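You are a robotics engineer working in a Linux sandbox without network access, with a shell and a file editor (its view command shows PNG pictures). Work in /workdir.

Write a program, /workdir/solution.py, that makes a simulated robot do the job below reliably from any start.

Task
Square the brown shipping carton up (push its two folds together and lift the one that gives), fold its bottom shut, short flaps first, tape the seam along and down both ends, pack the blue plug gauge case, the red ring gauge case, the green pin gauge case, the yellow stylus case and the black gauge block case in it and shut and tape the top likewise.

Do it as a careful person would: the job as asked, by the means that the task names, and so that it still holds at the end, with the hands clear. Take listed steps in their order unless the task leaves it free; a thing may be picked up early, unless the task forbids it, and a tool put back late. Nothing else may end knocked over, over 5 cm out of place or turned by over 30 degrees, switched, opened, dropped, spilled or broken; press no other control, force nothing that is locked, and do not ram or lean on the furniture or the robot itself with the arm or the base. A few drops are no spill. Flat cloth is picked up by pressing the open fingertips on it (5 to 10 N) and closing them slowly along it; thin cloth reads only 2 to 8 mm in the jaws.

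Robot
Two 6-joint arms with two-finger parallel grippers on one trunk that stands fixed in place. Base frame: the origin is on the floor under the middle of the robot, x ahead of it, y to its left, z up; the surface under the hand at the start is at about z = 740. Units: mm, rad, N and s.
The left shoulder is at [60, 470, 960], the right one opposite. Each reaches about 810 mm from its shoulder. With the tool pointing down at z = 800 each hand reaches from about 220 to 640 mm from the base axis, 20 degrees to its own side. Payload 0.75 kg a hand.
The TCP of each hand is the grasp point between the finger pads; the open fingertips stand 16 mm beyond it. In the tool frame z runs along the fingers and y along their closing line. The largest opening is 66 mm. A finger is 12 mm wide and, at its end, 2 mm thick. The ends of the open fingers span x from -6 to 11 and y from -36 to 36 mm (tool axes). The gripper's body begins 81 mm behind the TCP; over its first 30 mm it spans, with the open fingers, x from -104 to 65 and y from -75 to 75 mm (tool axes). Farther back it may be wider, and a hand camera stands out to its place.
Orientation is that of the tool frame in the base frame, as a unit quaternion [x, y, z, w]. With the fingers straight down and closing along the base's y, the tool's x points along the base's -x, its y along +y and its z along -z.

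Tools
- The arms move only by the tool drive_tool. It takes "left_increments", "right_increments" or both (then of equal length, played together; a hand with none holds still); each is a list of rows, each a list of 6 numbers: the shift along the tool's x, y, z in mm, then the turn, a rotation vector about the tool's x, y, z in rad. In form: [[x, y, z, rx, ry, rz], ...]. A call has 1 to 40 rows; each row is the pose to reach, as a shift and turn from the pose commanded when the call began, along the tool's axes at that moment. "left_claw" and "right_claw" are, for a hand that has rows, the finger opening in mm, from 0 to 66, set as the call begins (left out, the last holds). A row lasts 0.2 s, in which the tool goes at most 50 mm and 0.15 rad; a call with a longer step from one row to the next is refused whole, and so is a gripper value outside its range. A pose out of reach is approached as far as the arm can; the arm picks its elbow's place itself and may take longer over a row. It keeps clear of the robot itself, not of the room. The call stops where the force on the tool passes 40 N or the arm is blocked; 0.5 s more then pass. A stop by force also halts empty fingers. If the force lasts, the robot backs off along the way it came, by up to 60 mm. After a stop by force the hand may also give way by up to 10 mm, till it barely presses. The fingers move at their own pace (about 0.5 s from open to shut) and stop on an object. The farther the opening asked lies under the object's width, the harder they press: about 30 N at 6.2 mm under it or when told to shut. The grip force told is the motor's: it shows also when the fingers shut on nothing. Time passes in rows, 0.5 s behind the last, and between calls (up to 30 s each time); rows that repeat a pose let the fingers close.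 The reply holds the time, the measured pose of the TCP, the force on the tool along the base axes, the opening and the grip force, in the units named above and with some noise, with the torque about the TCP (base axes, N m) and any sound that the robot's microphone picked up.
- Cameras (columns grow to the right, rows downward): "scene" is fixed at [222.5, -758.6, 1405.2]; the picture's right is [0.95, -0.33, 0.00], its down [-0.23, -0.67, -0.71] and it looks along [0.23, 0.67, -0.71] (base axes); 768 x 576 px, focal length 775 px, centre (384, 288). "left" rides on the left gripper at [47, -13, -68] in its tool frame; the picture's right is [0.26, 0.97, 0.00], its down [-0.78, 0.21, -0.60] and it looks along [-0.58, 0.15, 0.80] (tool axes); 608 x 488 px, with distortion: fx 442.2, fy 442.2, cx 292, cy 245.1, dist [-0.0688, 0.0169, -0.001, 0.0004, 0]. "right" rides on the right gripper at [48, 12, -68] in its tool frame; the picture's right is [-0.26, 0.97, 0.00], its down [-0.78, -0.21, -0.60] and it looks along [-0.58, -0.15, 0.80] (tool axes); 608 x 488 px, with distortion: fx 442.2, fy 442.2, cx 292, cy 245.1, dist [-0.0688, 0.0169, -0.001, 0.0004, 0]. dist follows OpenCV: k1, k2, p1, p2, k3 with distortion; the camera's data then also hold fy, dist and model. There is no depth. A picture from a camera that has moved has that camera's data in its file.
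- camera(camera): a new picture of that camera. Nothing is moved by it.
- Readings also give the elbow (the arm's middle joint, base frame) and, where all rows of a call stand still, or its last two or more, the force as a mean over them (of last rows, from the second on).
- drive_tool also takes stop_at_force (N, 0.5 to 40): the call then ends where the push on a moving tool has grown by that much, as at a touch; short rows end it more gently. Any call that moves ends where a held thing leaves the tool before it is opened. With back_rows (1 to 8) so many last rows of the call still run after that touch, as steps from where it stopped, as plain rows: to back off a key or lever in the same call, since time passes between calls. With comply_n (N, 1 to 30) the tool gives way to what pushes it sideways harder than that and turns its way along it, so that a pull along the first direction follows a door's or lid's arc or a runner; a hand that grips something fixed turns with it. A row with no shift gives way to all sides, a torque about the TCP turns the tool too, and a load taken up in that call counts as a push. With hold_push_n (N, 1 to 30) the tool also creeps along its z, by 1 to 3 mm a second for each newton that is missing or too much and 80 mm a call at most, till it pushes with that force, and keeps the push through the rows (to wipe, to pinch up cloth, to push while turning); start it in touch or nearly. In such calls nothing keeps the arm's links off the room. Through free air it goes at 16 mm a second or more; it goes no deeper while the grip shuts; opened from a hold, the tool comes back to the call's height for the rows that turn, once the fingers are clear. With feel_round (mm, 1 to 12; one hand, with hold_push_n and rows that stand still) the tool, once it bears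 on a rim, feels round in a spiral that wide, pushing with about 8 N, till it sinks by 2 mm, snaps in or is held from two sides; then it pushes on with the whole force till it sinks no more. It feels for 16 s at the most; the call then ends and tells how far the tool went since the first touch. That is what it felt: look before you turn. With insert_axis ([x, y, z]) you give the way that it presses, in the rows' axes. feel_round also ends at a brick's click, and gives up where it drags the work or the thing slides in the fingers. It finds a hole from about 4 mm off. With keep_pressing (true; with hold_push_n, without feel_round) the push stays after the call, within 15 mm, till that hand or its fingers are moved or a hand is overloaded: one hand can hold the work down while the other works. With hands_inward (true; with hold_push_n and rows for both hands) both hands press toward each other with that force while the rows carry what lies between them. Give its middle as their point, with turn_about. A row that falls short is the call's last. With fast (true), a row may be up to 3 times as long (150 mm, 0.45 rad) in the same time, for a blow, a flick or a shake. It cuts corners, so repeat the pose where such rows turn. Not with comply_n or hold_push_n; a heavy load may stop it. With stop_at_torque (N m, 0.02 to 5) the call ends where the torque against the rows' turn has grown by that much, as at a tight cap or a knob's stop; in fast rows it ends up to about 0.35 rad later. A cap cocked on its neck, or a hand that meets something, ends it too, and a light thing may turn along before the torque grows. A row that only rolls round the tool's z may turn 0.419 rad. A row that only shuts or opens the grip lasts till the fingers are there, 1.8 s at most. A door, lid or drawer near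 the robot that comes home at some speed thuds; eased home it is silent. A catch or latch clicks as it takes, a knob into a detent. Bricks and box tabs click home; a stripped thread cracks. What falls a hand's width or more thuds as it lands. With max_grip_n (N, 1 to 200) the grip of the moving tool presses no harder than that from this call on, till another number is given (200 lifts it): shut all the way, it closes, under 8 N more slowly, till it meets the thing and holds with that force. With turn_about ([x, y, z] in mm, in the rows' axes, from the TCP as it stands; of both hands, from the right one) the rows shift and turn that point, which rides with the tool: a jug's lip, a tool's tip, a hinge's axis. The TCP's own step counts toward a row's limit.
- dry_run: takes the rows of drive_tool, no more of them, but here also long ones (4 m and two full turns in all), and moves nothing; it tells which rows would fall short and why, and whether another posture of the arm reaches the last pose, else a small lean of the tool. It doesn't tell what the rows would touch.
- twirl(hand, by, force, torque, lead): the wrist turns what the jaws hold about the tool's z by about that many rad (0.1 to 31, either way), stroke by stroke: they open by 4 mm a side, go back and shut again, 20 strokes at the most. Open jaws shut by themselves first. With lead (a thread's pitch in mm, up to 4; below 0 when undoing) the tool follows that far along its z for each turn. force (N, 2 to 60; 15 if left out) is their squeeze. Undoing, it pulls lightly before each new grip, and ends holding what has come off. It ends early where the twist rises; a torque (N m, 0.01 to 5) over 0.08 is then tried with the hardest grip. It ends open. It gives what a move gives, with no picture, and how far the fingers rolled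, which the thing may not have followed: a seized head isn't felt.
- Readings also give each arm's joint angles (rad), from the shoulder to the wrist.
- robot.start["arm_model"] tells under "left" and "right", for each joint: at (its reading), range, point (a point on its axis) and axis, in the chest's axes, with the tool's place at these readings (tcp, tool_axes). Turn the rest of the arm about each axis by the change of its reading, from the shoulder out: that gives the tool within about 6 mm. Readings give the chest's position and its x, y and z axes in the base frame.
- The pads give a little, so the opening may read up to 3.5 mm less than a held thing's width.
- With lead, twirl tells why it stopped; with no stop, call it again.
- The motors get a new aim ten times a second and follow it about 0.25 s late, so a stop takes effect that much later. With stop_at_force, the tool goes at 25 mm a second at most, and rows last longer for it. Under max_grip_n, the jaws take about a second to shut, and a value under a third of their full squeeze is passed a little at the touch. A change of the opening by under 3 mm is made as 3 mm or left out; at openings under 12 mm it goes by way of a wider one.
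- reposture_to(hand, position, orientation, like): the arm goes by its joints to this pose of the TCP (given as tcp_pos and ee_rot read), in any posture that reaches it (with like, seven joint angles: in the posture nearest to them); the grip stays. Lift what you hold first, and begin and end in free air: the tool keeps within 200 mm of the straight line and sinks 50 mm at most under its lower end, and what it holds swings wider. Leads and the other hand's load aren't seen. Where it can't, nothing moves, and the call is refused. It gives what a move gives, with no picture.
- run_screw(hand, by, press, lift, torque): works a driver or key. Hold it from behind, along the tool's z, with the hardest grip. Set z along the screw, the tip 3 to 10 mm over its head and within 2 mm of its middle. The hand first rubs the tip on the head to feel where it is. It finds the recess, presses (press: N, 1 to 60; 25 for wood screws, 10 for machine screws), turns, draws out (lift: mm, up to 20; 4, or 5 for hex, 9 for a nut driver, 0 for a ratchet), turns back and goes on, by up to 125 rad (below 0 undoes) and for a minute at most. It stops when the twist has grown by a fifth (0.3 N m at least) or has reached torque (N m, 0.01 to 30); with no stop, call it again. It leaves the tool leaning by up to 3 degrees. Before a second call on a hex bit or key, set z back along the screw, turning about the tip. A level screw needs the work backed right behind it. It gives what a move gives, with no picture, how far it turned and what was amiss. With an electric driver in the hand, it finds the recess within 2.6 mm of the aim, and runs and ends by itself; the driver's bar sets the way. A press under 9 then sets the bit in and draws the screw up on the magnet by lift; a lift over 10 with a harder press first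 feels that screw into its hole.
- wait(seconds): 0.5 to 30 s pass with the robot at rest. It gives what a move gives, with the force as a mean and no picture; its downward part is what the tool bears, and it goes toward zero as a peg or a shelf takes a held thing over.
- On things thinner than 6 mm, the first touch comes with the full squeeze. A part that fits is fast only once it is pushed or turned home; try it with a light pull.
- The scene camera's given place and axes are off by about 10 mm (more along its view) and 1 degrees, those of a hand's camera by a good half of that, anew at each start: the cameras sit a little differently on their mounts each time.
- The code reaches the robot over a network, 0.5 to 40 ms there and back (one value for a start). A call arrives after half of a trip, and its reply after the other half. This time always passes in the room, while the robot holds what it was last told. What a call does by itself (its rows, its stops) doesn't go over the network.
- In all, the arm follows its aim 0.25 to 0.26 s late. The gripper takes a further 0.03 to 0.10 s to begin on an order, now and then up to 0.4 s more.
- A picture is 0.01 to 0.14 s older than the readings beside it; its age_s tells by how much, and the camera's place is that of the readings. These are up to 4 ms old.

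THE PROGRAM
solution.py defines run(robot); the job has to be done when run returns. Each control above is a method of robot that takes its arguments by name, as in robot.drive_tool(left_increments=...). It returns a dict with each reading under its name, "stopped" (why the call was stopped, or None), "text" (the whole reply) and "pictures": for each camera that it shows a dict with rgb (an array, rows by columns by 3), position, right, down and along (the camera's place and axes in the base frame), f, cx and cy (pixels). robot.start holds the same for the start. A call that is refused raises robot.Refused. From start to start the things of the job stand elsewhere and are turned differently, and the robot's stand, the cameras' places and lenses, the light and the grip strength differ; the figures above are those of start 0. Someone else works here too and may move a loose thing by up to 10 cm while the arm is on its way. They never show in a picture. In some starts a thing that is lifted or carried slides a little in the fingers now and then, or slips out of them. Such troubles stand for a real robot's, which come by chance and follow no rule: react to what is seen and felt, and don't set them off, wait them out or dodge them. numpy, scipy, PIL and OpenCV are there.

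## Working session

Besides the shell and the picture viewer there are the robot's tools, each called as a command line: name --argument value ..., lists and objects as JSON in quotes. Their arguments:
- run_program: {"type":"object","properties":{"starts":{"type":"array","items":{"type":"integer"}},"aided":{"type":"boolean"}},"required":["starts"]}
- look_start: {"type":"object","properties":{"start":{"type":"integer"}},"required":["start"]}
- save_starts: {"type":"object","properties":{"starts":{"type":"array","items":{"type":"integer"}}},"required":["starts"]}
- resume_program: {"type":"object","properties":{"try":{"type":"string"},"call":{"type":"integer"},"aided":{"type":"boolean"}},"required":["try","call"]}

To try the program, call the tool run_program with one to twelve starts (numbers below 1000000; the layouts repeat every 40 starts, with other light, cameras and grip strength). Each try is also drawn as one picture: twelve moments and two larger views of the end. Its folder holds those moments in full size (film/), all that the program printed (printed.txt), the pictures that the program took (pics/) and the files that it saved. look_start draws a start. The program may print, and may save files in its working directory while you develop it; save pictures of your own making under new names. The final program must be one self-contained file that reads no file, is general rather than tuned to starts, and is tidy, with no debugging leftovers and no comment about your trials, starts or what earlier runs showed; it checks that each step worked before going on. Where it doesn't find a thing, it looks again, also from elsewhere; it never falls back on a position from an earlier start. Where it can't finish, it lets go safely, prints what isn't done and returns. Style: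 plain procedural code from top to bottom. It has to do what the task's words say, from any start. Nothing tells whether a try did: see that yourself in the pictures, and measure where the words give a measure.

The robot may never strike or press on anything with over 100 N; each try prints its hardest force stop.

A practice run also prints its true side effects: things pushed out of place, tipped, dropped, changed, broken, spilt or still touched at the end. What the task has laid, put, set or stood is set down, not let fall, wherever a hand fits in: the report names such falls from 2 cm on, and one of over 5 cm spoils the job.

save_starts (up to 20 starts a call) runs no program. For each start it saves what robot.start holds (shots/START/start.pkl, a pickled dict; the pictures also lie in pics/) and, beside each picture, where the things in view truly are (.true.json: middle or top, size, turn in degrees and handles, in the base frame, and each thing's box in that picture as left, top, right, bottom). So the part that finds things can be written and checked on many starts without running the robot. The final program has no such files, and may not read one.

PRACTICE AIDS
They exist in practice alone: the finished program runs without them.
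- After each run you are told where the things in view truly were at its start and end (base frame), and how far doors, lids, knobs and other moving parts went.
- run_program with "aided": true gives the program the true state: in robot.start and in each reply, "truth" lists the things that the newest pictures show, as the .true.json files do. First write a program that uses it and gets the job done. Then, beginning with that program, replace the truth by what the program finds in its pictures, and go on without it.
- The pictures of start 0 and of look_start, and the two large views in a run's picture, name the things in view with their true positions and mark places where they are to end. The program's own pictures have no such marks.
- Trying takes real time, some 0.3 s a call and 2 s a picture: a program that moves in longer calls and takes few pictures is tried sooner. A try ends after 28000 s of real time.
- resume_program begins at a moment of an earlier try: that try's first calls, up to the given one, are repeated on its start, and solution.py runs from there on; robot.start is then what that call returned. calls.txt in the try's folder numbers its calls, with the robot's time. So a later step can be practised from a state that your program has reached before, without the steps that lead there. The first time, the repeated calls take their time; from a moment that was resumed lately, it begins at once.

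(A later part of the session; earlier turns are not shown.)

```bash
cd /workdir; ls; ls dev tmp old; wc -l dev/*.py; cat z.sh t.sh; cat solution.py
```

```text
build.py
dev
last.sh
old
pics
pr.sh
runs
shots
solution.py
start0
t.sh
tmp
x.sh
y.sh
z.sh
dev:
__pycache__
aid.py
cam.py
head.py
hx.py
job.py
kin.py
lib.py
mo.py
off.py
see.py
ways.py

old:
aid.py
mo.py
mo2.py
off.py
see.py
see2.py
v1
v2
v3
v4
ways1.py

tmp:
a.png
a.py
a1.png
a2.png
acc_left.png
acc_right.png
b.png
b.py
b1.py
ba.py
ba_008_start38.pkl
built.py
c1.py
c2.py
cal.py
cal_056_start13.pkl
cal_056_start15.pkl
cal_056_start22.pkl
cal_056_start27.pkl
cal_056_start7.pkl
cal_056_start9.pkl
cal_058_start113.pkl
cal_058_start47.pkl
cal_058_start58.pkl
cal_058_start69.pkl
cal_058_start83.pkl
cal_058_start91.pkl
col.py
cone.py
crop.py
d2.py
design.py
det.py
det2.py
dl.txt
dr.txt
e1.py
e2.py
e3.py
e4.py
ed.py
err.py
f70.pkl
f70.py
fit.py
fit2.py
fit3.py
g1.py
g2.py
g3.py
g4.py
g5.py
g6.py
g70.pkl
g70.py
grip.py
h70.py
j2.py
jd.npy
jl.py
l3.py
lat.py
lay.py
lay2.py
layouts.pkl
m0.png
m1.py
m20.png
maps.py
maps2.py
mem.log
mock.log
mock.py
mock2.log
mont.py
mos.py
mv.py
mv1.log
mv2.log
o1
o2
orth.py
p1.py
p2.py
p3.py
p4.py
p5.py
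p6.py
p7.py
p8.py
sfm.py
sfm_008_start38.pkl
stiff.pkl
stiff.py
stiff2.py
stiff3.py
style.py
style2.py
tile.py
top.log
tr.py
tr_056_start13.pkl
tr_056_start15.pkl
tr_056_start22.pkl
tr_056_start27.pkl
tr_056_start7.pkl
tr_056_start9.pkl
true38.pkl
v1.py
v2.py
v3.py
v4.py
v5.py
v6.py
v70.txt
vw.py
world.py
   108 dev/aid.py
    19 dev/cam.py
     6 dev/head.py
    93 dev/hx.py
   735 dev/job.py
    47 dev/kin.py
   141 dev/lib.py
   349 dev/mo.py
    22 dev/off.py
   350 dev/see.py
   304 dev/ways.py
  2174 total
#!/bin/bash
# z.sh last [run call]  : writes the development solution.py
echo "import sys; sys.path.insert(0,'/workdir/dev')
from hx import *
def run(robot): go(robot,$1${2:+,('$2',$3)})" > /workdir/solution.py
#!/bin/bash
# t.sh run-prefix [grep pattern] [width]
for d in /workdir/runs/$1*; do echo "--- $(basename $d)"; grep -E "${2:-.}" $d/trace.txt | cut -c1-${3:-210}; done
import sys; sys.path.insert(0,'/workdir/dev')
from hx import *
def run(robot):
    k=int(robot.start['left_tcp_pos'][0]*10)%4; relay=job.relay
    def forced(colour,*a):
        relay(colour,*a)
        if colour==('yellow','black',None,None)[k] and not T.get('forced'): T['forced']={'n':-1}; job.nudge(colour)
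    job.relay=forced
    go(robot,30)
```

```bash
cd /workdir; cat dev/mo.py; cat dev/hx.py
```

```text
import numpy as np
from scipy.spatial.transform import Rotation

X, Y, Z = np.eye(3)
rad = np.radians
HANDS = ('left', 'right')
SIDE = {'left': -1.0, 'right': 1.0}
SHOULDER = {'left': np.array([60., 470., 960.]), 'right': np.array([60., -470., 960.])}
UPPER, FORE, WRIST = np.hypot(60, 300), 300., 199.8
BEND = np.arctan2(60, 300)
LIMITS = np.array([[-3.0, 3.0], [-1.77, 1.19], [0.1, 3.05], [-3.0, 3.0], [0.2, 2.16], [-3.0, 3.0]])
FLANGE = np.array([[0, 0, 1.], [0, 1, 0], [-1, 0, 0]])
STIFFNESS = np.array([165., 200., 330., 70., 130., 16.])
SAG = np.array([0, 0.0027, 0.0014, 0.007, 0.004, 0])
FRICTION = np.array([0.003, 0.0072, 0.0075, 0.003, 0.004, 0.003])
GEARING = np.array([0.0003, 0.0015, 0.0002, 0.0005, 0.0005, 0])
HAND_BALLS = [[0, -55, -92, 26], [0, 55, -92, 26], [0, 0, -95, 36], [60, -15, -68, 16], [60, 15, -68, 16], [60, 0, -90, 28],
              [-55, 0, -117, 33], [-88, 0, -117, 33], [0, 0, -145, 42], [0, 0, -200, 48]]
PIVOT = np.array([0, 0, 11.5])
S = {}


class Trouble(Exception):
    pass


def check(fine, complaint):
    if not fine:
        raise Trouble(complaint)


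def unit(v):
    v = np.asarray(v, float)
    return v / np.linalg.norm(v)


def mat(r):
    return Rotation.from_rotvec(r).as_matrix()


def rot(axis, angle):
    x, y, z = unit(axis)
    K = np.array([[0, -z, y], [z, 0, -x], [-y, x, 0]])
    return np.eye(3) + np.sin(angle) * K + (1 - np.cos(angle)) * K @ K


def rotvec(R):
    return Rotation.from_matrix(R).as_rotvec()


def frame(z, x):
    z = unit(z)
    x = unit(np.asarray(x, float) - np.dot(x, z) * z)
    return np.column_stack([x, np.cross(z, x), z])


def chain(hand, q):
    s, (foot, G) = SIDE[hand], S[hand]['foot']
    A = G @ rot(Z, s * q[0])
    elbow = foot + A @ rot(Y, q[1]) @ [60., 0, 300.]
    B = A @ rot(Y, q[1] + q[2] - np.pi / 2)
    wrist = elbow + B[:, 0] * FORE
    C = B @ rot(X, s * q[3])
    D = C @ rot(Y, q[4])
    R = D @ rot(X, s * q[5]) @ FLANGE
    points = np.array([foot, foot, elbow, wrist, wrist, wrist])
    axes = np.array([s * G[:, 2], A[:, 1], A[:, 1], s * B[:, 0], C[:, 1], s * D[:, 0]])
    return wrist + R[:, 2] * WRIST, R, points, axes


def fk(hand, q):
    return chain(hand, q)[:2]


def ik(hand, p, R):
    s, (foot, G) = SIDE[hand], S[hand]['foot']
    w = (np.asarray(p) - R[:, 2] * WRIST - foot) @ G
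    d = min(np.linalg.norm(w), UPPER + FORE - 0.001)
    q1 = np.arctan2(w[1], w[0])
    q2 = np.arctan2(np.hypot(w[0], w[1]), w[2]) - np.arccos((UPPER**2 + d * d - FORE**2) / (2 * UPPER * d)) - BEND
    q3 = np.pi - np.arccos((UPPER**2 + FORE**2 - d * d) / (2 * UPPER * FORE)) + BEND
    M = (G @ rot(Z, q1) @ rot(Y, q2 + q3 - np.pi / 2)).T @ R @ FLANGE.T
    return np.array([s * q1, q2, q3, s * np.arctan2(M[1, 0], -M[2, 0]), np.arccos(np.clip(M[0, 0], -1, 1)),
                     s * np.arctan2(M[0, 1], M[0, 2])])


def spare_reach(hand, p, R):
    return UPPER + FORE - 2 - np.linalg.norm(p - R[:, 2] * WRIST - S[hand]['foot'][0])


def margin(hand, p, R):
    """How many mm of reach an arm has to spare in a pose; 0.01 rad to a joint's limit counts as 1 mm."""
    q = ik(hand, p, R) - S[hand]['offset']
    return min(100 * (q - LIMITS[:, 0]).min(), 100 * (LIMITS[:, 1] - q).min(), spare_reach(hand, p, R))


def reachable(hand, p, R, push=(0, 0, 0)):
    """This pose, leaned a few degrees about the tip if the arm falls short of it."""
    tip = p + R @ S[hand]['tip']
    for _ in range(24):
        if spare_reach(hand, p, R) < 0:
            R = rot(np.cross(p - R[:, 2] * WRIST - tip, SHOULDER[hand] - tip), rad(0.5)) @ R
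        elif margin(hand, p, R) < -2:
            R = max((rot(axis, rad(0.5)) @ R for axis in (X, Y, Z, -X, -Y, -Z)), key=lambda R: margin(hand, tip - R @ S[hand]['tip'], R))
        else:
            break
        p = tip - R @ S[hand]['tip']
    return p, R, np.asarray(push, float)


def torques(points, axes, at, force):
    return np.sum(np.cross((at - points) / 1000, force) * axes, axis=1)


def weight_torques(hand, q):
    p, R, points, axes = chain(hand, q)
    g = torques(points, axes, points[3] + 100 * R[:, 2], 9.8 * Z)
    g[:3] += torques(points, axes, (points[2] + points[3]) / 2, 7.8 * Z)[:3]
    g[:2] += torques(points, axes, (points[0] + points[2]) / 2, 9.8 * Z)[:2]
    return g


def call(name, **arguments):
    try:
        reply = getattr(S['robot'], name)(**arguments)
    except S['robot'].Refused as refusal:
        raise Trouble(str(refusal))
    S['now'].update(reply)
    S['heard'] += str(reply.get('heard', ''))
    return reply


def width(hand):
    return S['now'][hand + '_gripper_width']


def reading(hand):
    return np.array(S['now'][hand + '_tcp_pos'], float), Rotation.from_quat(S['now'][hand + '_ee_rot']).as_matrix()


def joints(hand):
    (p, R), (foot, G) = reading(hand), S[hand]['foot']
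    return ik(hand, foot + G @ (p - SHOULDER[hand]), G @ R) + S[hand]['offset']


def pose(hand):
    return fk(hand, joints(hand))


def goal(hand):
    return fk(hand, S[hand]['q'])


def restart(hand):
    """Commands the arm to stay where it is, so that its commanded pose is known again."""
    S[hand].update(q=joints(hand), slip=np.zeros(6), trim=np.zeros(6))
    p, R = S[hand]['sent'] = command(hand, S[hand]['q'], np.zeros(3))
    call('reposture_to', hand=hand, position=p.tolist(), orientation=Rotation.from_matrix(R).as_quat().tolist(),
         like=list(S['now'][hand + '_joint angles']))


def command(hand, q, push):
    """The pose to send so that the soft, rubbing joints come to q while the tool pushes with this force."""
    arm = S[hand]
    arm['slip'] = np.clip(arm['slip'] + (q - arm['q']) / 0.004, -1, 1)
    arm['q'], arm['push'] = q, push
    p, R, points, axes = chain(hand, q)
    load = torques(points, axes, p + R @ arm['tip'], push) + torques(points, axes, p + R @ arm['load'][1], arm['load'][0] * Z)
    g = weight_torques(hand, q)
    give = load / STIFFNESS + SAG * g + (FRICTION + GEARING * np.abs(g + load)) * arm['slip']
    (p, R), (foot, G) = fk(hand, q - arm['offset'] + give + arm['trim']), arm['foot']
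    return SHOULDER[hand] + (p - foot) @ G, G.T @ R


def play(tracks, **options):
    """tracks: for each hand a list of (joint angles, push), one for each row."""
    poses = {h: [S[h]['sent']] for h in tracks}
    for row in zip(*tracks.values()):
        steps = {h: (*poses[h][-1], *command(h, *aim)) for h, aim in zip(tracks, row)}
        n = int(max(max(np.linalg.norm(p1 - p0) / 48, np.linalg.norm(rotvec(R1 @ R0.T)) / 0.145) for p0, R0, p1, R1 in steps.values())) + 1
        for h, (p0, R0, p1, R1) in steps.items():
            poses[h] += [(p0 + t * (p1 - p0), mat(t * rotvec(R1 @ R0.T)) @ R0) for t in np.arange(1, n + 1) / n]
    for first in range(1, len(poses[h]), 40):
        arguments = dict(options)
        for hand, way in poses.items():
            p0, R0 = way[first - 1]
            arguments[hand + '_increments'] = [np.r_[R0.T @ (p - p0), rotvec(R0.T @ R)].tolist() for p, R in way[first:first + 40]]
            S[hand]['sent'] = way[first:first + 40][-1]
        reply = call('drive_tool', **arguments)
        stopped = reply['stopped'] or next((key for key in reply if 'out of reach' in key), None)
        if stopped:
            for hand in tracks:
                restart(hand)
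            raise Trouble(stopped)


def move(left=None, right=None, speed=25., turn=0.1, hold=0, by_joints=False, **options):
    """Takes the hands through lists of (position, axes) or (position, axes, push)."""
    ways = {h: [(*goal(h), S[h]['push'])] + [reachable(h, *pose) for pose in way] for h, way in (('left', left), ('right', right)) if way}
    if any(spare_reach(h, *pose[:2]) < -2 for h in ways for pose in ways[h]):
        raise Trouble('an arm does not reach that far')
    tracks = {h: [] for h in ways}
    for i in range(len(next(iter(ways.values()))) - 1):
        def between(h, t):
            (p0, R0, f0), (p1, R1, f1) = ways[h][i:i + 2]
            if by_joints:
                return (1 - t) * ik(h, p0, R0) + t * ik(h, p1, R1), f0 + t * (f1 - f0)
            return ik(h, p0 + t * (p1 - p0), mat(t * rotvec(R1 @ R0.T)) @ R0), f0 + t * (f1 - f0)
        need = 0
        for h in ways:
            P = [fk(h, between(h, t)[0]) for t in np.linspace(0, 1, 7)]
            need = max(need, np.linalg.norm(ways[h][i + 1][2] - ways[h][i][2]) / 6,
                       *[6 * max(np.linalg.norm(b[0] - a[0]) / speed, np.linalg.norm(rotvec(b[1] @ a[1].T)) / turn) for a, b in zip(P, P[1:])])
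        n = int(need) + 1
        for h in ways:
            tracks[h] += [between(h, (j + 1) / n) for j in range(n)]
    for h, track in tracks.items():
        Q = np.array([q for q, _ in track])
        within = np.clip(Q, *(LIMITS + [-0.03, 0.02]).T + S[h]['offset'])
        check(max(map(length, Q, within)) < 25 and np.abs(np.diff([S[h]['q'], *Q], axis=0)).max() < 1, f'the {h} arm cannot go there')
        track[:] = [(q, push) for q, (_, push) in zip(within, track)]
        track += track[-1:] * hold
    play(tracks, **options)


def settle(*hands, within=2.5):
    for _ in range(3):
        off = [h for h in hands if np.linalg.norm(np.subtract(*[p + R @ S[h]['tip'] for p, R in (pose(h), goal(h))])) > within]
        if not off:
            return
        for h in off:
            miss = S[h]['q'] - joints(h)
            short = miss * S[h]['slip'] > 0
            S[h]['trim'] = S[h]['trim'] + np.clip(miss, -0.02, 0.02) * np.where(short, 1, 0.5)
            S[h]['slip'] = np.where(np.abs(miss) > 0.002, np.sign(miss), S[h]['slip'])
        play({h: [(S[h]['q'], S[h]['push'])] for h in off})


def balls(hand, q, opening, held=()):
    """Spheres (x, y, z, radius) that wrap the hand, its load and the forearm."""
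    p, R, points, _ = chain(hand, q)
    local = np.array([[2, s * (opening / 2 + out), z, r] for s in (-1, 1) for out, z, r in ((2, 8, 9), (8, -20, 17), (12, -50, 22))]
                     + HAND_BALLS + list(held), float)
    forearm = [np.r_[points[3] + t * (points[2] - points[3]), 45] for t in (0.25, 0.5, 0.75, 1)]
    return np.vstack([np.c_[p + local[:, :3] @ R.T, local[:, 3]], forearm])


def distances(points, skip=()):
    """From each point to each of the boxes that wrap the known things."""
    boxes = [box for name, boxes in S['things'].items() if name not in skip for box in boxes]
    centres, axes, halves = (np.array(column) for column in zip(*boxes))
    d = np.abs(np.einsum('nbi,bij->nbj', points[:, None] - centres, axes)) - halves
    return np.linalg.norm(np.maximum(d, 0), axis=2) + np.minimum(d.max(axis=2), 0)


def gaps(hand, q, opening):
    """From each sphere of an arm to each sphere of the other arm and to each known thing."""
    B, other = balls(hand, q, opening, S[hand]['held']), S['other arm']
    return np.hstack([np.linalg.norm(B[:, None, :3] - other[:, :3], axis=2) - other[:, 3], distances(B[:, :3])]) - B[:, 3:]


def mind_other(hand):
    other = HANDS[hand == 'left']
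    S['other arm'] = balls(other, S[other]['q'], width(other), S[other]['held'])


def room(ways, opening=66, skip=('carton', 'table')):
    """Yields how many mm the arms have to spare along these ways."""
    poses = [(hand, *pose[:2]) for hand, way in ways.items() for pose in way]
    for hand, p, R in poses:
        yield margin(hand, p, R)
    for hand, p, R in poses:
        B = balls(hand, ik(hand, p, R), opening)
        yield (distances(B[:, :3], skip) - B[:, 3:]).min()


def choose(options, rooms, enough=15):
    """Of (cost, option) pairs the option that is best by its least room minus its cost."""
    best, chosen = -np.inf, None
    for cost, option in sorted(options, key=lambda pair: pair[0]):
        least = enough
        if least - cost <= best:
            break
        for spare in rooms(option):
            least = min(least, spare)
            if least < 0 or least - cost <= best:
                break
        else:
            best, chosen = least - cost, option
    return chosen


def length(a, b):
    """About how many mm an arm sweeps between two postures."""
    return np.abs((b - a) * [450, 450, 350, 120, 220, 90]).sum()


def travel(hand, to, opening=None, **options):
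    """Takes one hand to a pose round everything that is known to stand in the way."""
    mind_other(hand)
    S[hand]['trim'] = np.zeros(6)
    if opening is not None:
        options[hand + '_claw'] = opening
    first, last, opening = S[hand]['q'], ik(hand, *reachable(hand, *to)[:2]), max(width(hand), opening or 0)
    need = np.minimum(np.minimum(gaps(hand, first, opening), gaps(hand, last, opening)) - 4, 25)

    def free(a, b):
        steps = np.linspace(0, 1, int(length(a, b) / 30) + 3)[1:]
        return all((gaps(hand, a + t * (b - a), opening) >= need).all() for t in steps[np.argsort(np.abs(steps - 0.5))])

    rng = np.random.default_rng(0)
    nodes, ways = [first], [[]]
    ends, backs = [last], [[last]]
    way = [last] if free(first, last) else None
    for spread in np.repeat([0.15, 0.3, 0.5, 0.8], 4):
        if way:
            break
        tries = first + rng.uniform(-0.1, 1.1, (25, 1)) * (last - first) + rng.normal(size=(25, 6)) * spread - [0, spread / 2, 0, 0, 0, 0]
        for q in sorted(np.clip(tries, LIMITS[:, 0] + [0.1, 0.1, 0.4, 0.1, 0.1, 0.1], LIMITS[:, 1] - 0.1), key=lambda q: length(first, q) + length(q, last)):
            if (gaps(hand, q, opening) < need).any():
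                continue
            i, j = (next((k for k in np.argsort([length(n, q) for n in tree])[:3] if free(tree[k], q)), None) for tree in (nodes, ends))
            if i is not None and j is not None:
                way = ways[i] + [q] + backs[j]
                break
            if i is not None:
                nodes.append(q), ways.append(ways[i] + [q])
            if j is not None:
                ends.append(q), backs.append([q] + backs[j])
    if not way:
        raise Trouble(f'no free way for the {hand} arm')
    move(**{hand: [fk(hand, q) for q in way]}, by_joints=True, **{'speed': 40, 'turn': 0.14, **options})


def trust(hand, errors):
    """Takes on the errors of the joint readings (6), of the camera's mount (3 + 3) and of the arm's foot (3 + 2)."""
    S[hand].update(offset=errors[:6], mount=(errors[6:9], mat(errors[9:12])), foot=(SHOULDER[hand] + errors[12:15], mat([*errors[15:], 0])))


def carry(hand, tip=(2, 0, 16), load=(0, PIVOT), held=(), undo=None):
    """Notes a hand's working point, the weight and middle of its load, the spheres that wrap this, and how to set it down again."""
    S[hand].update(tip=np.array(tip, float), load=load, held=list(held), undo=undo)


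def begin(robot):
    S.update(robot=robot, now=dict(robot.start), things=dict(shoulders=[(at - 60 * Z, np.eye(3), np.array([50, 50, 110])) for at in SHOULDER.values()]), heard='', tries=0, left={}, right={})
    for hand in HANDS:
        carry(hand)
        trust(hand, np.zeros(17))
"""development harness: logs, truth comparison, checkpoints"""
import sys,pickle,time,traceback,inspect
sys.path.insert(0,'/workdir/dev')
import mo,see,ways,job
from job import *
from lib import carton_truth
np.set_printoptions(precision=1,suppress=True,linewidth=250)
T={}; N=[0]; OUT=[None]; VIEWS=[]
def log(*a): print(*a,file=OUT[0],flush=True)
def ints(v): return '['+' '.join('%d'%round(float(a)) for a in v)+']'
def take(o):
    for t in o.get('truth',[]): T[t['name'].replace('brown shipping ','')]=dict(t,n=N[0])
def true_carton():
    C,R,th=carton_truth(S['now']['truth']); return C+80*(R[:,0]*np.cos(th)+R[:,2]*np.sin(th)),R,th
def angles():
    out=[]
    for k,t in sorted(T.items()):
        if t['n']==N[0] and 'now' in t and abs(t['now'])>3 and 'back wall' not in k and not('right wall' in k and T.get('carton left wall',{}).get('n')==N[0]): out.append(''.join(w[0] for w in k.split()[1:]).upper()+f"={t['now']:.0f}")
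    try:
        M,R,th=true_carton(); u=-R[:,0]; out.append(f"M{ints(M)} y{np.degrees(np.arctan2(-u[0],u[1])):.0f} t{np.degrees(np.arcsin(u[2])):.0f},{np.degrees(np.arctan2(-R[2,1],R[2,2])):.0f}")
    except Exception: pass
    return ' '.join(out)
def truly(name):
    t=[t for k,t in T.items() if k.startswith(name) and ('gun' if 'tape' in name else 'case') in k]
    return f"{ints(t[0]['centre'])} y{t[0].get('yaw',0):.0f}"+('' if t[0]['n']==N[0] else ' old') if t else '?'
def where():
    return '<'.join([f.function for f in inspect.stack(0) if f.filename.endswith('job.py') and f.function not in('attempt','run','<lambda>','<listcomp>')][:2])
def state(hs):
    s=''
    for h in hs:
        (p,R),(g,G)=pose(h),goal(h); t=S[h]['tip']
        s+=f" {h[0]}{ints(p+R@t)} e{ints(p+R@t-g-G@t)} F{ints(S['now'][h+'_ft_force'])} w{width(h):.0f}"
    return s
class Proxy:
    def __init__(s,r): s.r=r; s.start=r.start; s.Refused=r.Refused
    def __getattr__(s,name):
        def f(**k):
            o=getattr(s.r,name)(**k); N[0]+=1; take(o); S['now'].update(o)
            fs=[f.function for f in inspect.stack(0)]
            if name=='drive_tool' and ('travel' not in fs or o['stopped']) or name=='wait':
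                log(f"#{N[0]} {where()}"+state([h for h in HANDS if h+'_increments' in k or name=='wait']),str(o['stopped'] or '')[:70],str(o.get('heard','')),'|',angles(),EXTRA[0]())
            for key in o:
                if 'out of reach' in key: log('  >>',N[0],key,o[key])
            return o
        return f
EXTRA=[lambda:'']
def plain(): return {k:dict(v,undo=None) if k in HANDS else v for k,v in S.items() if k not in('robot','now')}
_snap=see.snap
def snap(hand):
    v=_snap(hand); pickle.dump(dict(v,n=N[0],where=where(),truth=S['now'].get('truth'),width=width(hand),rests=S.get('rests on'),carton=S.get('carton')),open(f'view_{N[0]:04d}.pkl','wb')); return v
job.snap=snap
_attempt=job.attempt
def attempt(step,*a):
    pickle.dump(plain(),open(f'at_{N[0]}_{INDEX[0]}.pkl','wb')); log(f'=== step {INDEX[0]} {step.__name__} call {N[0]} t={S["now"]["time_s"]:.0f} real {time.time()-T0:.0f}')
    def inner(*a):
        try: return step(*a)
        except Exception as e:
            log('  !!',where(),repr(e)[:200],[f'{f.name}:{f.lineno}' for f in traceback.extract_tb(e.__traceback__)[1:]]); raise
    inner.__name__=step.__name__; inner.__doc__=step.__doc__
    try: return _attempt(inner,*a)
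    finally: INDEX[0]+=1
job.attempt=attempt; INDEX=[0]; T0=time.time()
def dbg(*a): log('   .',N[0],*[ints(v) if isinstance(v,np.ndarray) else round(v,2) if isinstance(v,float) else v for v in a])
def dbg_carton(x,q): log(f"   . {N[0]} locate {S['rests on']} {ints(x[:2])} {ints(np.degrees(x[2:]))} q{q:.2f} | {angles()}")
def true_gun():
    t=T.get('red tape gun')
    if not t or t['n']!=N[0]: return 'gun unseen'
    p,R=pose('right'); c,h=np.array(t['centre']),np.array(t['handles'][0])
    d=c-h; y=R[:,1]-(R[:,1]@d)*d/(d@d); d=unit(d); y=unit(y); ang=np.arctan2(17,89)
    a=d*np.cos(ang)-y*np.sin(ang); gy=d*np.sin(ang)+y*np.cos(ang)
    r=c+141*a-52*gy; al=R.T@a
    out=f"roller{ints(r)} sw{np.degrees(np.arctan2(al[0],al[2])):.0f} rock{np.degrees(np.arcsin(-al[1])):.0f}"
    try:
        M,C,_=true_carton(); u=-C[:,0]; out+=f" rel{ints([-(r-M)@u,(r-M)@np.cross(u,Z),r[2]-M[2]-52.3])}"
    except Exception: pass
    return out
EXTRA[0]=lambda: true_gun() if S['right']['load'][0]>1.9 else ''
see.dbg=dbg; job.true_gun=true_gun; job.dbg=dbg; job.dbg_carton=dbg_carton; job.truly=truly; job.ints=ints
def go(robot,last=99,resume=None,then=None):
    import glob
    OUT[0]=open('trace.txt','w'); robot=Proxy(robot); begin(robot); take(robot.start)
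    try:
        if resume:
            f=glob.glob(f'/workdir/runs/{resume[0]}/at_{resume[1]}_*.pkl')[0]; S.update(pickle.load(open(f,'rb')))
            N[0]=resume[1]; INDEX[0]=int(f[:-4].split('_')[-1]); take(robot.start)
        for step in job.STEPS[INDEX[0]:last+1]:
            if not attempt(*step): log('GAVE UP'); return
        pickle.dump(plain(),open(f'at_{N[0]}_{INDEX[0]}.pkl','wb')); log(f'=== end call {N[0]} t={S["now"]["time_s"]:.0f} real {time.time()-T0:.0f}')
        if then: then()
    except Exception as e:
        log('FAILED',traceback.format_exc())
    finally:
        pickle.dump(plain(),open('last.pkl','wb'))
```

```bash
cd /workdir; cat dev/see.py
```

```text
import cv2
from scipy.ndimage import map_coordinates
from scipy.optimize import least_squares
from scipy.sparse import coo_matrix
from scipy.sparse.csgraph import connected_components
from mo import *

TABLE = 740.
LEVELS = np.array([TABLE, TABLE + 12.8])
HEIGHTS = dict(side=TABLE + 83.5, flaps=TABLE + 131, bottom=TABLE + 52.3)
CASES = dict(blue=(90, 36, 28), red=(48, 48, 30), green=(52, 48, 32), yellow=(75, 36, 26), black=(50, 40, 28))
ANY = (-180, 180)
COLOURS = dict(brown=((38, 72), (0.19, 9), (0.15, 9)), red=((-25, 22), (0.25, 9), (0.15, 9)), yellow=((69, 105), (0.25, 9), (0.2, 9)),
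               green=((120, 180), (0.15, 9), (0.12, 9)), blue=((-150, -105), (0.22, 9), (0.15, 9)), black=(ANY, (0, 0.2), (0, 0.42)),
               gun=((-25, 22), (0.25, 9), (0.15, 9)), scarlet=((-25, 20), (0.55, 9), (0.15, 9)), label=(ANY, (0, 0.17), (0, 9)),
               grey=(ANY, (0, 0.25), (0.2, 0.68)), plain=(ANY, (0, 0.2), (0, 9)), white=(ANY, (0, 0.12), (0.7, 9)))


def snap(hand):
    picture = call('camera', camera=hand)['pictures'][hand]
    p, R = reading(hand)
    axes = Rotation.from_matrix(np.column_stack([picture['right'], picture['down'], picture['along']])).as_matrix()
    return aim(dict(hand=hand, rgb=picture['rgb'], q=joints(hand) - S[hand]['offset'], mount=(R.T @ (picture['position'] - p), R.T @ axes),
                    focal=np.array([picture['f'], picture['fy']]), centre=np.array([picture['cx'], picture['cy']]), dist=picture['dist']))


def learn_camera(hand, views):
    """Which pixels the fingers leave clear, and which colour the bare table has in this camera."""
    pictures = np.array([v['rgb'] for v in views if v['hand'] == hand])
    pixels = pictures[:, ::8, ::8].reshape(-1, 3).astype(np.float32)
    pixels = pixels[pixels.max(axis=1) < 250]
    pixels = pixels[pixels[:, 2] > np.percentile(pixels[:, 2], 75)]
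    S[hand].update(clear=cv2.erode(np.uint8(np.sort(pictures.max(axis=3), axis=0)[-2] > 90) * 255, np.ones((7, 7))),
                   white=np.median(pixels / pixels[:, 1:2], axis=0), lens=next(v['mount'] for v in views if v['hand'] == hand))


def aim(view):
    arm = S[view['hand']]
    p, R = fk(view['hand'], view['q'] + arm['offset'])
    view['eye'], view['axes'] = p + R @ (view['mount'][0] + arm['mount'][0]), R @ view['mount'][1] @ arm['mount'][1]
    return view


def project(view, points):
    c = (np.asarray(points) - view['eye']) @ view['axes']
    n = c[..., :2] / np.maximum(c[..., 2:], 1)
    r = np.minimum((n * n).sum(axis=-1, keepdims=True), 2)
    k1, k2, p1, p2, _ = view['dist']
    return (n * (1 + r * (k1 + r * k2) + 2 * (n @ [p2, p1])[..., None]) + r * [p2, p1]) * view['focal'] + view['centre']


def sample(view, image, points):
    pixels = project(view, points).astype(np.float32)
    return cv2.remap(image, pixels[..., 0], pixels[..., 1], cv2.INTER_LINEAR)


def grid(low, high, step, z):
    x, y = np.meshgrid(np.arange(low[0], high[0], step), np.arange(low[1], high[1], step), indexing='ij')
    return np.dstack([x, y, np.full_like(x, z)])


def features(view):
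    """Distinct spots of a picture as seen from above: their places on the table, rays in the camera's axes, and looks."""
    middle = view['eye'] + view['axes'][:, 2] * (TABLE - view['eye'][2]) / view['axes'][2, 2]
    points = grid(middle - 350, middle + 350, 0.7, TABLE + 5)
    grey = cv2.GaussianBlur(cv2.cvtColor(view['rgb'], cv2.COLOR_RGB2GRAY), (0, 0), 0.6)
    inside = cv2.erode(sample(view, S[view['hand']]['clear'], points), np.ones((9, 9)))
    spots, looks = cv2.SIFT_create(1500, contrastThreshold=0.012).detectAndCompute(sample(view, grey, points), inside)
    places = points[0, 0] + np.array([[s.pt[1], s.pt[0], 0] for s in spots]) * 0.7
    rays = (places - view['eye']) @ view['axes']
    return places, rays / np.linalg.norm(rays, axis=1, keepdims=True), looks


def matches(views):
    """For all spots their view and ray; the pairs of spots that look alike; and which pairs lie in one plane."""
    found = [features(v) for v in views]
    first = np.cumsum([0] + [len(f[0]) for f in found])
    pairs, flat = [], []
    for i, (places, _, looks) in enumerate(found):
        for j in range(i):
            alike = np.array([(a.queryIdx, a.trainIdx) for a, b in cv2.BFMatcher().knnMatch(looks, found[j][2], k=2)
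                              if a.distance < 0.78 * b.distance and np.linalg.norm(places[a.queryIdx] - found[j][0][a.trainIdx]) < 160])
            if len(alike) >= 12:
                good = cv2.findHomography(places[alike[:, 0], :2], found[j][0][alike[:, 1], :2], cv2.RANSAC, 4.0)[1].ravel() > 0
                pairs += list(alike + first[[i, j]])
                flat += list(good & (good.sum() >= 10))
    return np.repeat(np.arange(len(views)), np.diff(first)), np.vstack([f[1] for f in found]), np.array(pairs), np.array(flat)


def triangulate(views, seen, rays, spot):
    """The points that the rays meet in, and by how many pixels each ray misses its point."""
    eyes = np.array([v['eye'] for v in views])[seen]
    rays = np.einsum('nij,nj->ni', np.array([v['axes'] for v in views])[seen], rays)
    across = np.eye(3) - rays[:, :, None] * rays[:, None]
    gather = coo_matrix((np.ones(len(spot)), (spot, np.arange(len(spot))))).tocsr()
    points = np.linalg.solve((gather @ across.reshape(-1, 9)).reshape(-1, 3, 3) + 1e-9 * np.eye(3),
                             (gather @ np.einsum('nij,nj->ni', across, eyes))[..., None])[..., 0]
    d = points[spot] - eyes
    return points, np.cross(rays, d) / np.linalg.norm(d, axis=1, keepdims=True) * views[0]['focal'][0]


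def calibrate(views):
    """Finds the errors of both arms that make all views agree."""
    spread = np.array([0.04] * 6 + [6.] * 3 + [0.01] * 3 + [3.] * 3 + [0.006] * 2)
    seen, rays, pairs, good = matches(views)
    x = np.zeros(34)

    def meet(x, sightings):
        for hand, errors in zip(HANDS, x.reshape(2, 17) * spread):
            trust(hand, errors)
        return triangulate([aim(v) for v in views], *sightings)

    def misses(x):
        points, miss = meet(x, sightings)
        return np.r_[(miss * weight[spot, None]).ravel(), (points[:, 2] - level) * pull, x * 0.7]

    for scales in ((30, 10, 4, 2), (2, 1.2, 1, 1)):
        spot = connected_components(coo_matrix((np.ones(good.sum()), pairs[good].T), shape=(len(seen),) * 2))[1]
        keep = np.bincount(spot)[spot] >= 3
        spot = np.unique(spot[keep], return_inverse=True)[1]
        sightings = seen[keep], rays[keep], spot
        for scale in scales:
            points, miss = meet(x, sightings)
            worst = np.zeros(len(points))
            np.maximum.at(worst, spot, np.linalg.norm(miss, axis=1))
            weight = 1 / np.sqrt(1 + (worst / scale) ** 4)
            off = points[:, 2, None] - LEVELS
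            off -= max(np.arange(-7, 7, 0.25), key=lambda dz: weight @ np.exp(-((off - dz) / 1.5) ** 2).sum(axis=1))
            level = LEVELS[np.abs(off).argmin(axis=1)]
            pull = 0.25 * weight * (np.abs(off).min(axis=1) < 1.8) * (scale < 2)
            x = least_squares(misses, x, max_nfev=3).x
        miss = meet(x, (seen[pairs].ravel(), rays[pairs].reshape(-1, 3), np.repeat(np.arange(len(pairs)), 2)))[1]
        good = np.linalg.norm(miss[::2], axis=1) < 0.9
    if np.mean(worst < 2) < 0.6:
        raise Trouble('the pictures do not agree with each other')
    meet(x, sightings)


def tints(view):
    """Hue in degrees, colourfulness and lightness of each pixel, with the bare table as white."""
    if 'tints' not in view:
        rgb = cv2.GaussianBlur(view['rgb'].astype(np.float32), (0, 0), 0.9) / S[view['hand']]['white']
        a, b = np.log((rgb[..., 0] + 8) / (rgb[..., 1] + 8)), np.log((rgb[..., 1] + 8) / (rgb[..., 2] + 8))
        light = rgb.max(axis=2)
        view['tints'] = np.degrees(np.arctan2(b, a)), np.hypot(a, b), light / max(np.percentile(light, 97), 190)
    return view['tints']


def filled(mask, convex=False):
    for outline in cv2.findContours(mask, cv2.RETR_EXTERNAL, cv2.CHAIN_APPROX_SIMPLE)[0]:
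        cv2.fillPoly(mask, [cv2.convexHull(outline) if convex and cv2.contourArea(outline) < 40000 else outline], 1)
    return mask


def patch(view, colour):
    """Where a picture shows this colour, and where it can be told at all."""
    hue, strength, light = tints(view)
    hues, strengths, lights = COLOURS[colour]
    mask = np.uint8((hue >= hues[0]) & (hue <= hues[1]) & (strength >= strengths[0]) & (strength <= strengths[1]) & (light >= lights[0]) & (light <= lights[1]))
    known = S[view['hand']]['clear'] // 255 if hues == ANY else np.uint8((light > 0.36) | (mask > 0))
    if colour == 'label':
        mask = dark_labels(light, mask & known)
    mask = cv2.morphologyEx(cv2.morphologyEx(mask & known, cv2.MORPH_OPEN, np.ones((2, 2))), cv2.MORPH_CLOSE, np.ones((5, 5)))
    if colour not in ('brown', 'white', 'plain'):
        mask = filled(mask, colour in CASES)
    known = cv2.morphologyEx(cv2.morphologyEx(known | mask, cv2.MORPH_CLOSE, np.ones((5, 5))), cv2.MORPH_OPEN, np.ones((5, 5)))
    return mask, cv2.erode(known, np.ones((7, 7)), borderValue=0)


def dark_labels(light, plain):
    """The white labels that have a dark, colourless rim: the black case is known by its label."""
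    labels = np.zeros_like(plain)
    for least in (0.55, 0.65, 0.75, 0.85):
        white = plain & (light > least)
        for outline in cv2.findContours(white, cv2.RETR_LIST, cv2.CHAIN_APPROX_SIMPLE)[0]:
            if 100 < cv2.contourArea(outline) < 15000:
                label = cv2.fillConvexPoly(np.zeros_like(white), cv2.convexHull(outline), 1)
                rim = cv2.dilate(label, np.ones((7, 7))) > cv2.dilate(label, np.ones((3, 3)))
                if white[label > 0].mean() > 0.45 and np.mean(plain[rim] * (light[rim] < 0.6 * np.percentile(light[label > 0], 90))) > 0.85:
                    labels |= label
    return labels


def overview(views, colour, points):
    """For points in the room, the share of the views in which they have this colour."""
    votes = sum(sample(v, np.float32(np.dstack([m * k, k])), points) for v in views for m, k in [patch(v, colour)])
    return votes[..., 0] / np.maximum(votes[..., 1], 0.9)


def block(centre, axes, half):
    corners = np.array([[-1, -1], [1, -1], [1, 1], [-1, 1], ])
    return [centre + (np.insert(corners, k, s, axis=1) * half) @ axes.T for k in range(3) for s in (-1, 1)]


def rims(faces, n=12):
    """Points all round the rim of each face."""
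    return np.array([f if len(f) > 4 else (f[:, None] + (np.roll(f, -1, axis=0) - f)[:, None] * np.arange(n)[:, None] / n).reshape(-1, 3) for f in faces])


def search(share, points, shape, yaws):
    """The place and turn at which a shape, seen from above, covers a colour best and has none of it round about."""
    step = points[1, 0, 0] - points[0, 0, 0]
    best = []
    for yaw in yaws:
        outline = rims(shape([0, 0, yaw]))[..., 1::-1] / step
        n = int(np.abs(outline).max()) + 8
        inside = np.zeros((2 * n + 1, 2 * n + 1), np.float32)
        for face in outline:
            cv2.fillPoly(inside, [np.int32(np.round(face + n))], 1)
        around = cv2.dilate(inside, np.ones((13, 13))) - cv2.dilate(inside, np.ones((3, 3)))
        score = cv2.filter2D(np.float32(share), -1, inside / inside.sum() - around / around.sum(), borderType=cv2.BORDER_CONSTANT)
        best.append((score.max(), *points.reshape(-1, 3)[score.argmax(), :2], yaw))
    return np.array(max(best)[1:]), max(best)[0]


def fit(views, colour, shape, guess, spread, reach=25, slack=3):
    """Moves a shape till its outline lies on the outline of a colour. Returns its figures and the share of the outline that agrees."""
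    maps = []
    for view in views:
        mask, known = patch(view, colour)
        far = cv2.distanceTransform(1 - (cv2.morphologyEx(mask, cv2.MORPH_GRADIENT, cv2.getStructuringElement(cv2.MORPH_CROSS, (3, 3))) & known), cv2.DIST_L2, 5)
        maps.append((view, np.minimum(far + 0.5, 200) * (1 - 2. * mask), known))

    def misses(x):
        points = rims(shape(guess + x * spread))
        return np.r_[np.concatenate([map_coordinates(far, project(v, points[on]).T[::-1], order=1, mode='nearest') for (v, far, _), on in zip(maps, chosen)]), x]

    x = np.zeros(len(guess))
    for scale in np.maximum(reach / 2.5 ** np.arange(5), 1.5):
        points, chosen = rims(shape(guess + x * spread)), []
        for view, _, known in maps:
            pixels = np.int32(np.round(project(view, points)))
            drawn = np.zeros_like(known)
            for face in pixels:
                cv2.fillPoly(drawn, [face], 1)
            drawn = filled(cv2.morphologyEx(drawn, cv2.MORPH_CLOSE, np.ones((9, 9))))
            rim = known & (1 - cv2.erode(drawn, np.ones((3, 3))))
            chosen.append(rim[np.clip(pixels[..., 1], 0, len(rim) - 1), np.clip(pixels[..., 0], 0, rim.shape[1] - 1)] > 0)
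        if sum(on.sum() for on in chosen) < 12:
            return guess, 0.
        x = least_squares(misses, x, loss='cauchy', f_scale=scale, bounds=(-3, 3), max_nfev=8).x
    return guess + x * spread, np.mean(np.abs(misses(x)[:-len(x)]) < slack)


def level(x, z):
    return np.array([x[0], x[1], z]), rot(Z, x[2])


def sides(x):
    """The directions away from the robot and to its left, as a thing is turned."""
    return rot(Z, x[2]).T[:2]


def top_of(x):
    return np.r_[x[:2], HEIGHTS[S['rests on']] + 52.3]


def on_seam(views, x):
    """The figures of the shut carton, shifted and turned onto the dark line between its flaps if this shows."""
    w, u = sides(x)
    along, across = np.meshgrid(np.arange(-110., 110), np.arange(-20, 20.1, 0.5))
    reds = [sample(v, np.float32(v['rgb'][..., 0]), top_of(x) + u * along[..., None] + w * across[..., None]) for v in views]
    dark = np.mean([np.clip(1 - red / (np.median(red, axis=0) + 1), 0, 0.3) for red in reds], axis=0)
    score, shift, turn = max((dark[np.int32(40.5 + 2 * (shift - turn * along[0])), np.arange(220)].mean(), shift, turn)
                             for shift in np.arange(-10, 10.1, 0.5) for turn in np.arange(-0.08, 0.081, 0.005))
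    dbg('seam', score, shift, np.degrees(turn))
    return x + np.r_[shift * w[:2], turn, np.zeros(5)] * (score > 0.05)


def tape_tint(view, x, out):
    """How much redder than the board beside it the strip's place is on this end of the carton."""
    down, across = np.meshgrid(np.arange(24., 46, 2), np.arange(-44., 45, 2))
    points = top_of(x) + 118.5 * out - Z * down[..., None] + sides(x)[0] * across[..., None]
    rgb = sample(view, cv2.GaussianBlur(np.float32(view['rgb']), (0, 0), 1), points) + 4
    red, off = np.log(rgb[..., 0] / rgb[..., 1]), np.abs(across[:, 0])
    return np.median(red[off < 16]) - np.median(red[off > 31])


def carton_faces(middle, axes, shear, upper, lower):
    """Walls and flaps of the carton. The flaps' angles run near, left, far, right."""
    w, u, v = axes.T
    wall = w * np.sin(shear) - u * np.cos(shear)
    corners = [middle + 80 * a * wall + 115 * b * u for a, b in ((-1, -1), (-1, 1), (1, 1), (1, -1))]
    faces = []
    for i, (t, high) in enumerate(zip((u, wall, -u, -wall), (50.5, 47, 50.5, 47))):
        a, b, out = corners[i], corners[(i + 1) % 4], np.cross(v, t)
        faces.append(np.array([a - 3 * t - high * v, b + 3 * t - high * v, b + 3 * t + high * v, a - 3 * t + high * v]) + 3.5 * out)
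        for up, angle in ((v, upper[i]), (-v, lower)):
            flap = 80 * (up * np.cos(angle) - out * np.sin(angle))
            faces.append(np.array([a + t, b - t, b - t + flap, a + t + flap]) + high * up + 1.75 * (out * (1 + np.cos(angle)) + up * np.sin(angle)))
    return faces


def carton_shape(x):
    """x: place, turn, the angle between the walls, and the angles of the four flaps that are being worked on."""
    middle, axes = level(x, HEIGHTS[S['rests on']])
    if S['rests on'] == 'side':
        middle, axes = middle - 80 * (1 - np.sin(x[3])) * Z, axes @ rot(Y, -np.pi / 2)
    return carton_faces(middle, axes, x[3], x[4:], np.pi / 2 * (S['rests on'] == 'bottom'))


def flat_shape(x):
    return carton_shape(np.r_[x, rad(2), np.zeros(4)])


def tray_shape(x):
    return block(*level(x, TABLE + 8), np.array([135, 95, 8]))


def lyings(colour):
    """The ways in which a case may lie, upright first: the colour that it is known by, and its size along, across and upward."""
    a, b, c = CASES[colour]
    sizes = [(a, b, c)] + ([(a, c, b)] if a > 55 else [(c, a, b), (c, b, a)])
    return [('label', (a, b, c))] * (colour == 'black') + [(colour, size) for size in sizes]


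def case_shape(tint, size, floor=TABLE + 4):
    if tint == 'label':
        return lambda x: block(*level(x, floor + size[2]), np.array([21, 10.5, 0]))[-1:]
    return lambda x: block(*level(x, floor + size[2] / 2), np.array(size) / 2)


def gun_faces(origin, axes):
    """The red parts of the tape gun, about the middle of its roll at the height of the handle's middle."""
    a = np.arange(48) * np.pi / 24
    return block(origin + axes @ [-124, -26, 0], axes, np.array([64, 11, 15])) + [origin + np.c_[37 * np.cos(a), 37 * np.sin(a), 27 + 0 * a] @ axes.T]


def gun_shape(x):
    return gun_faces(*level(x, TABLE + 29))


def held_axes(swing, rock):
    """The gun's axes in the tool's frame, when it has swung about the closing line and rocked between the fingers."""
    return rot(Y, rad(swing)) @ rot(X, rad(rock)) @ np.column_stack([Z, Y, -X])


def held_shape(x):
    """x: swing, the roller's distance along the gun and to its side, rock, and a shift across the handle."""
    axes = held_axes(x[0], x[3])
    return gun_faces(PIVOT + axes @ [x[1] - 106, 26 + x[4], x[2]], axes)


def find(views, colour, shape, z, low, high, yaws=range(-90, 90, 6)):
    """Place and turn of a thing that lies between two corners, or None."""
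    points = grid((max(low[0], S['edge'] - 140 * (colour == 'brown')), low[1]), high, 2.5, z)
    guess, score = search(overview(views, colour, points), points, shape, rad(yaws))
    x, agrees = fit(views, colour, shape, guess, np.array([15, 15, 0.2]))
    S['dbg'] = score, agrees
    return x if score > 0.25 and agrees > 0.55 else None
```

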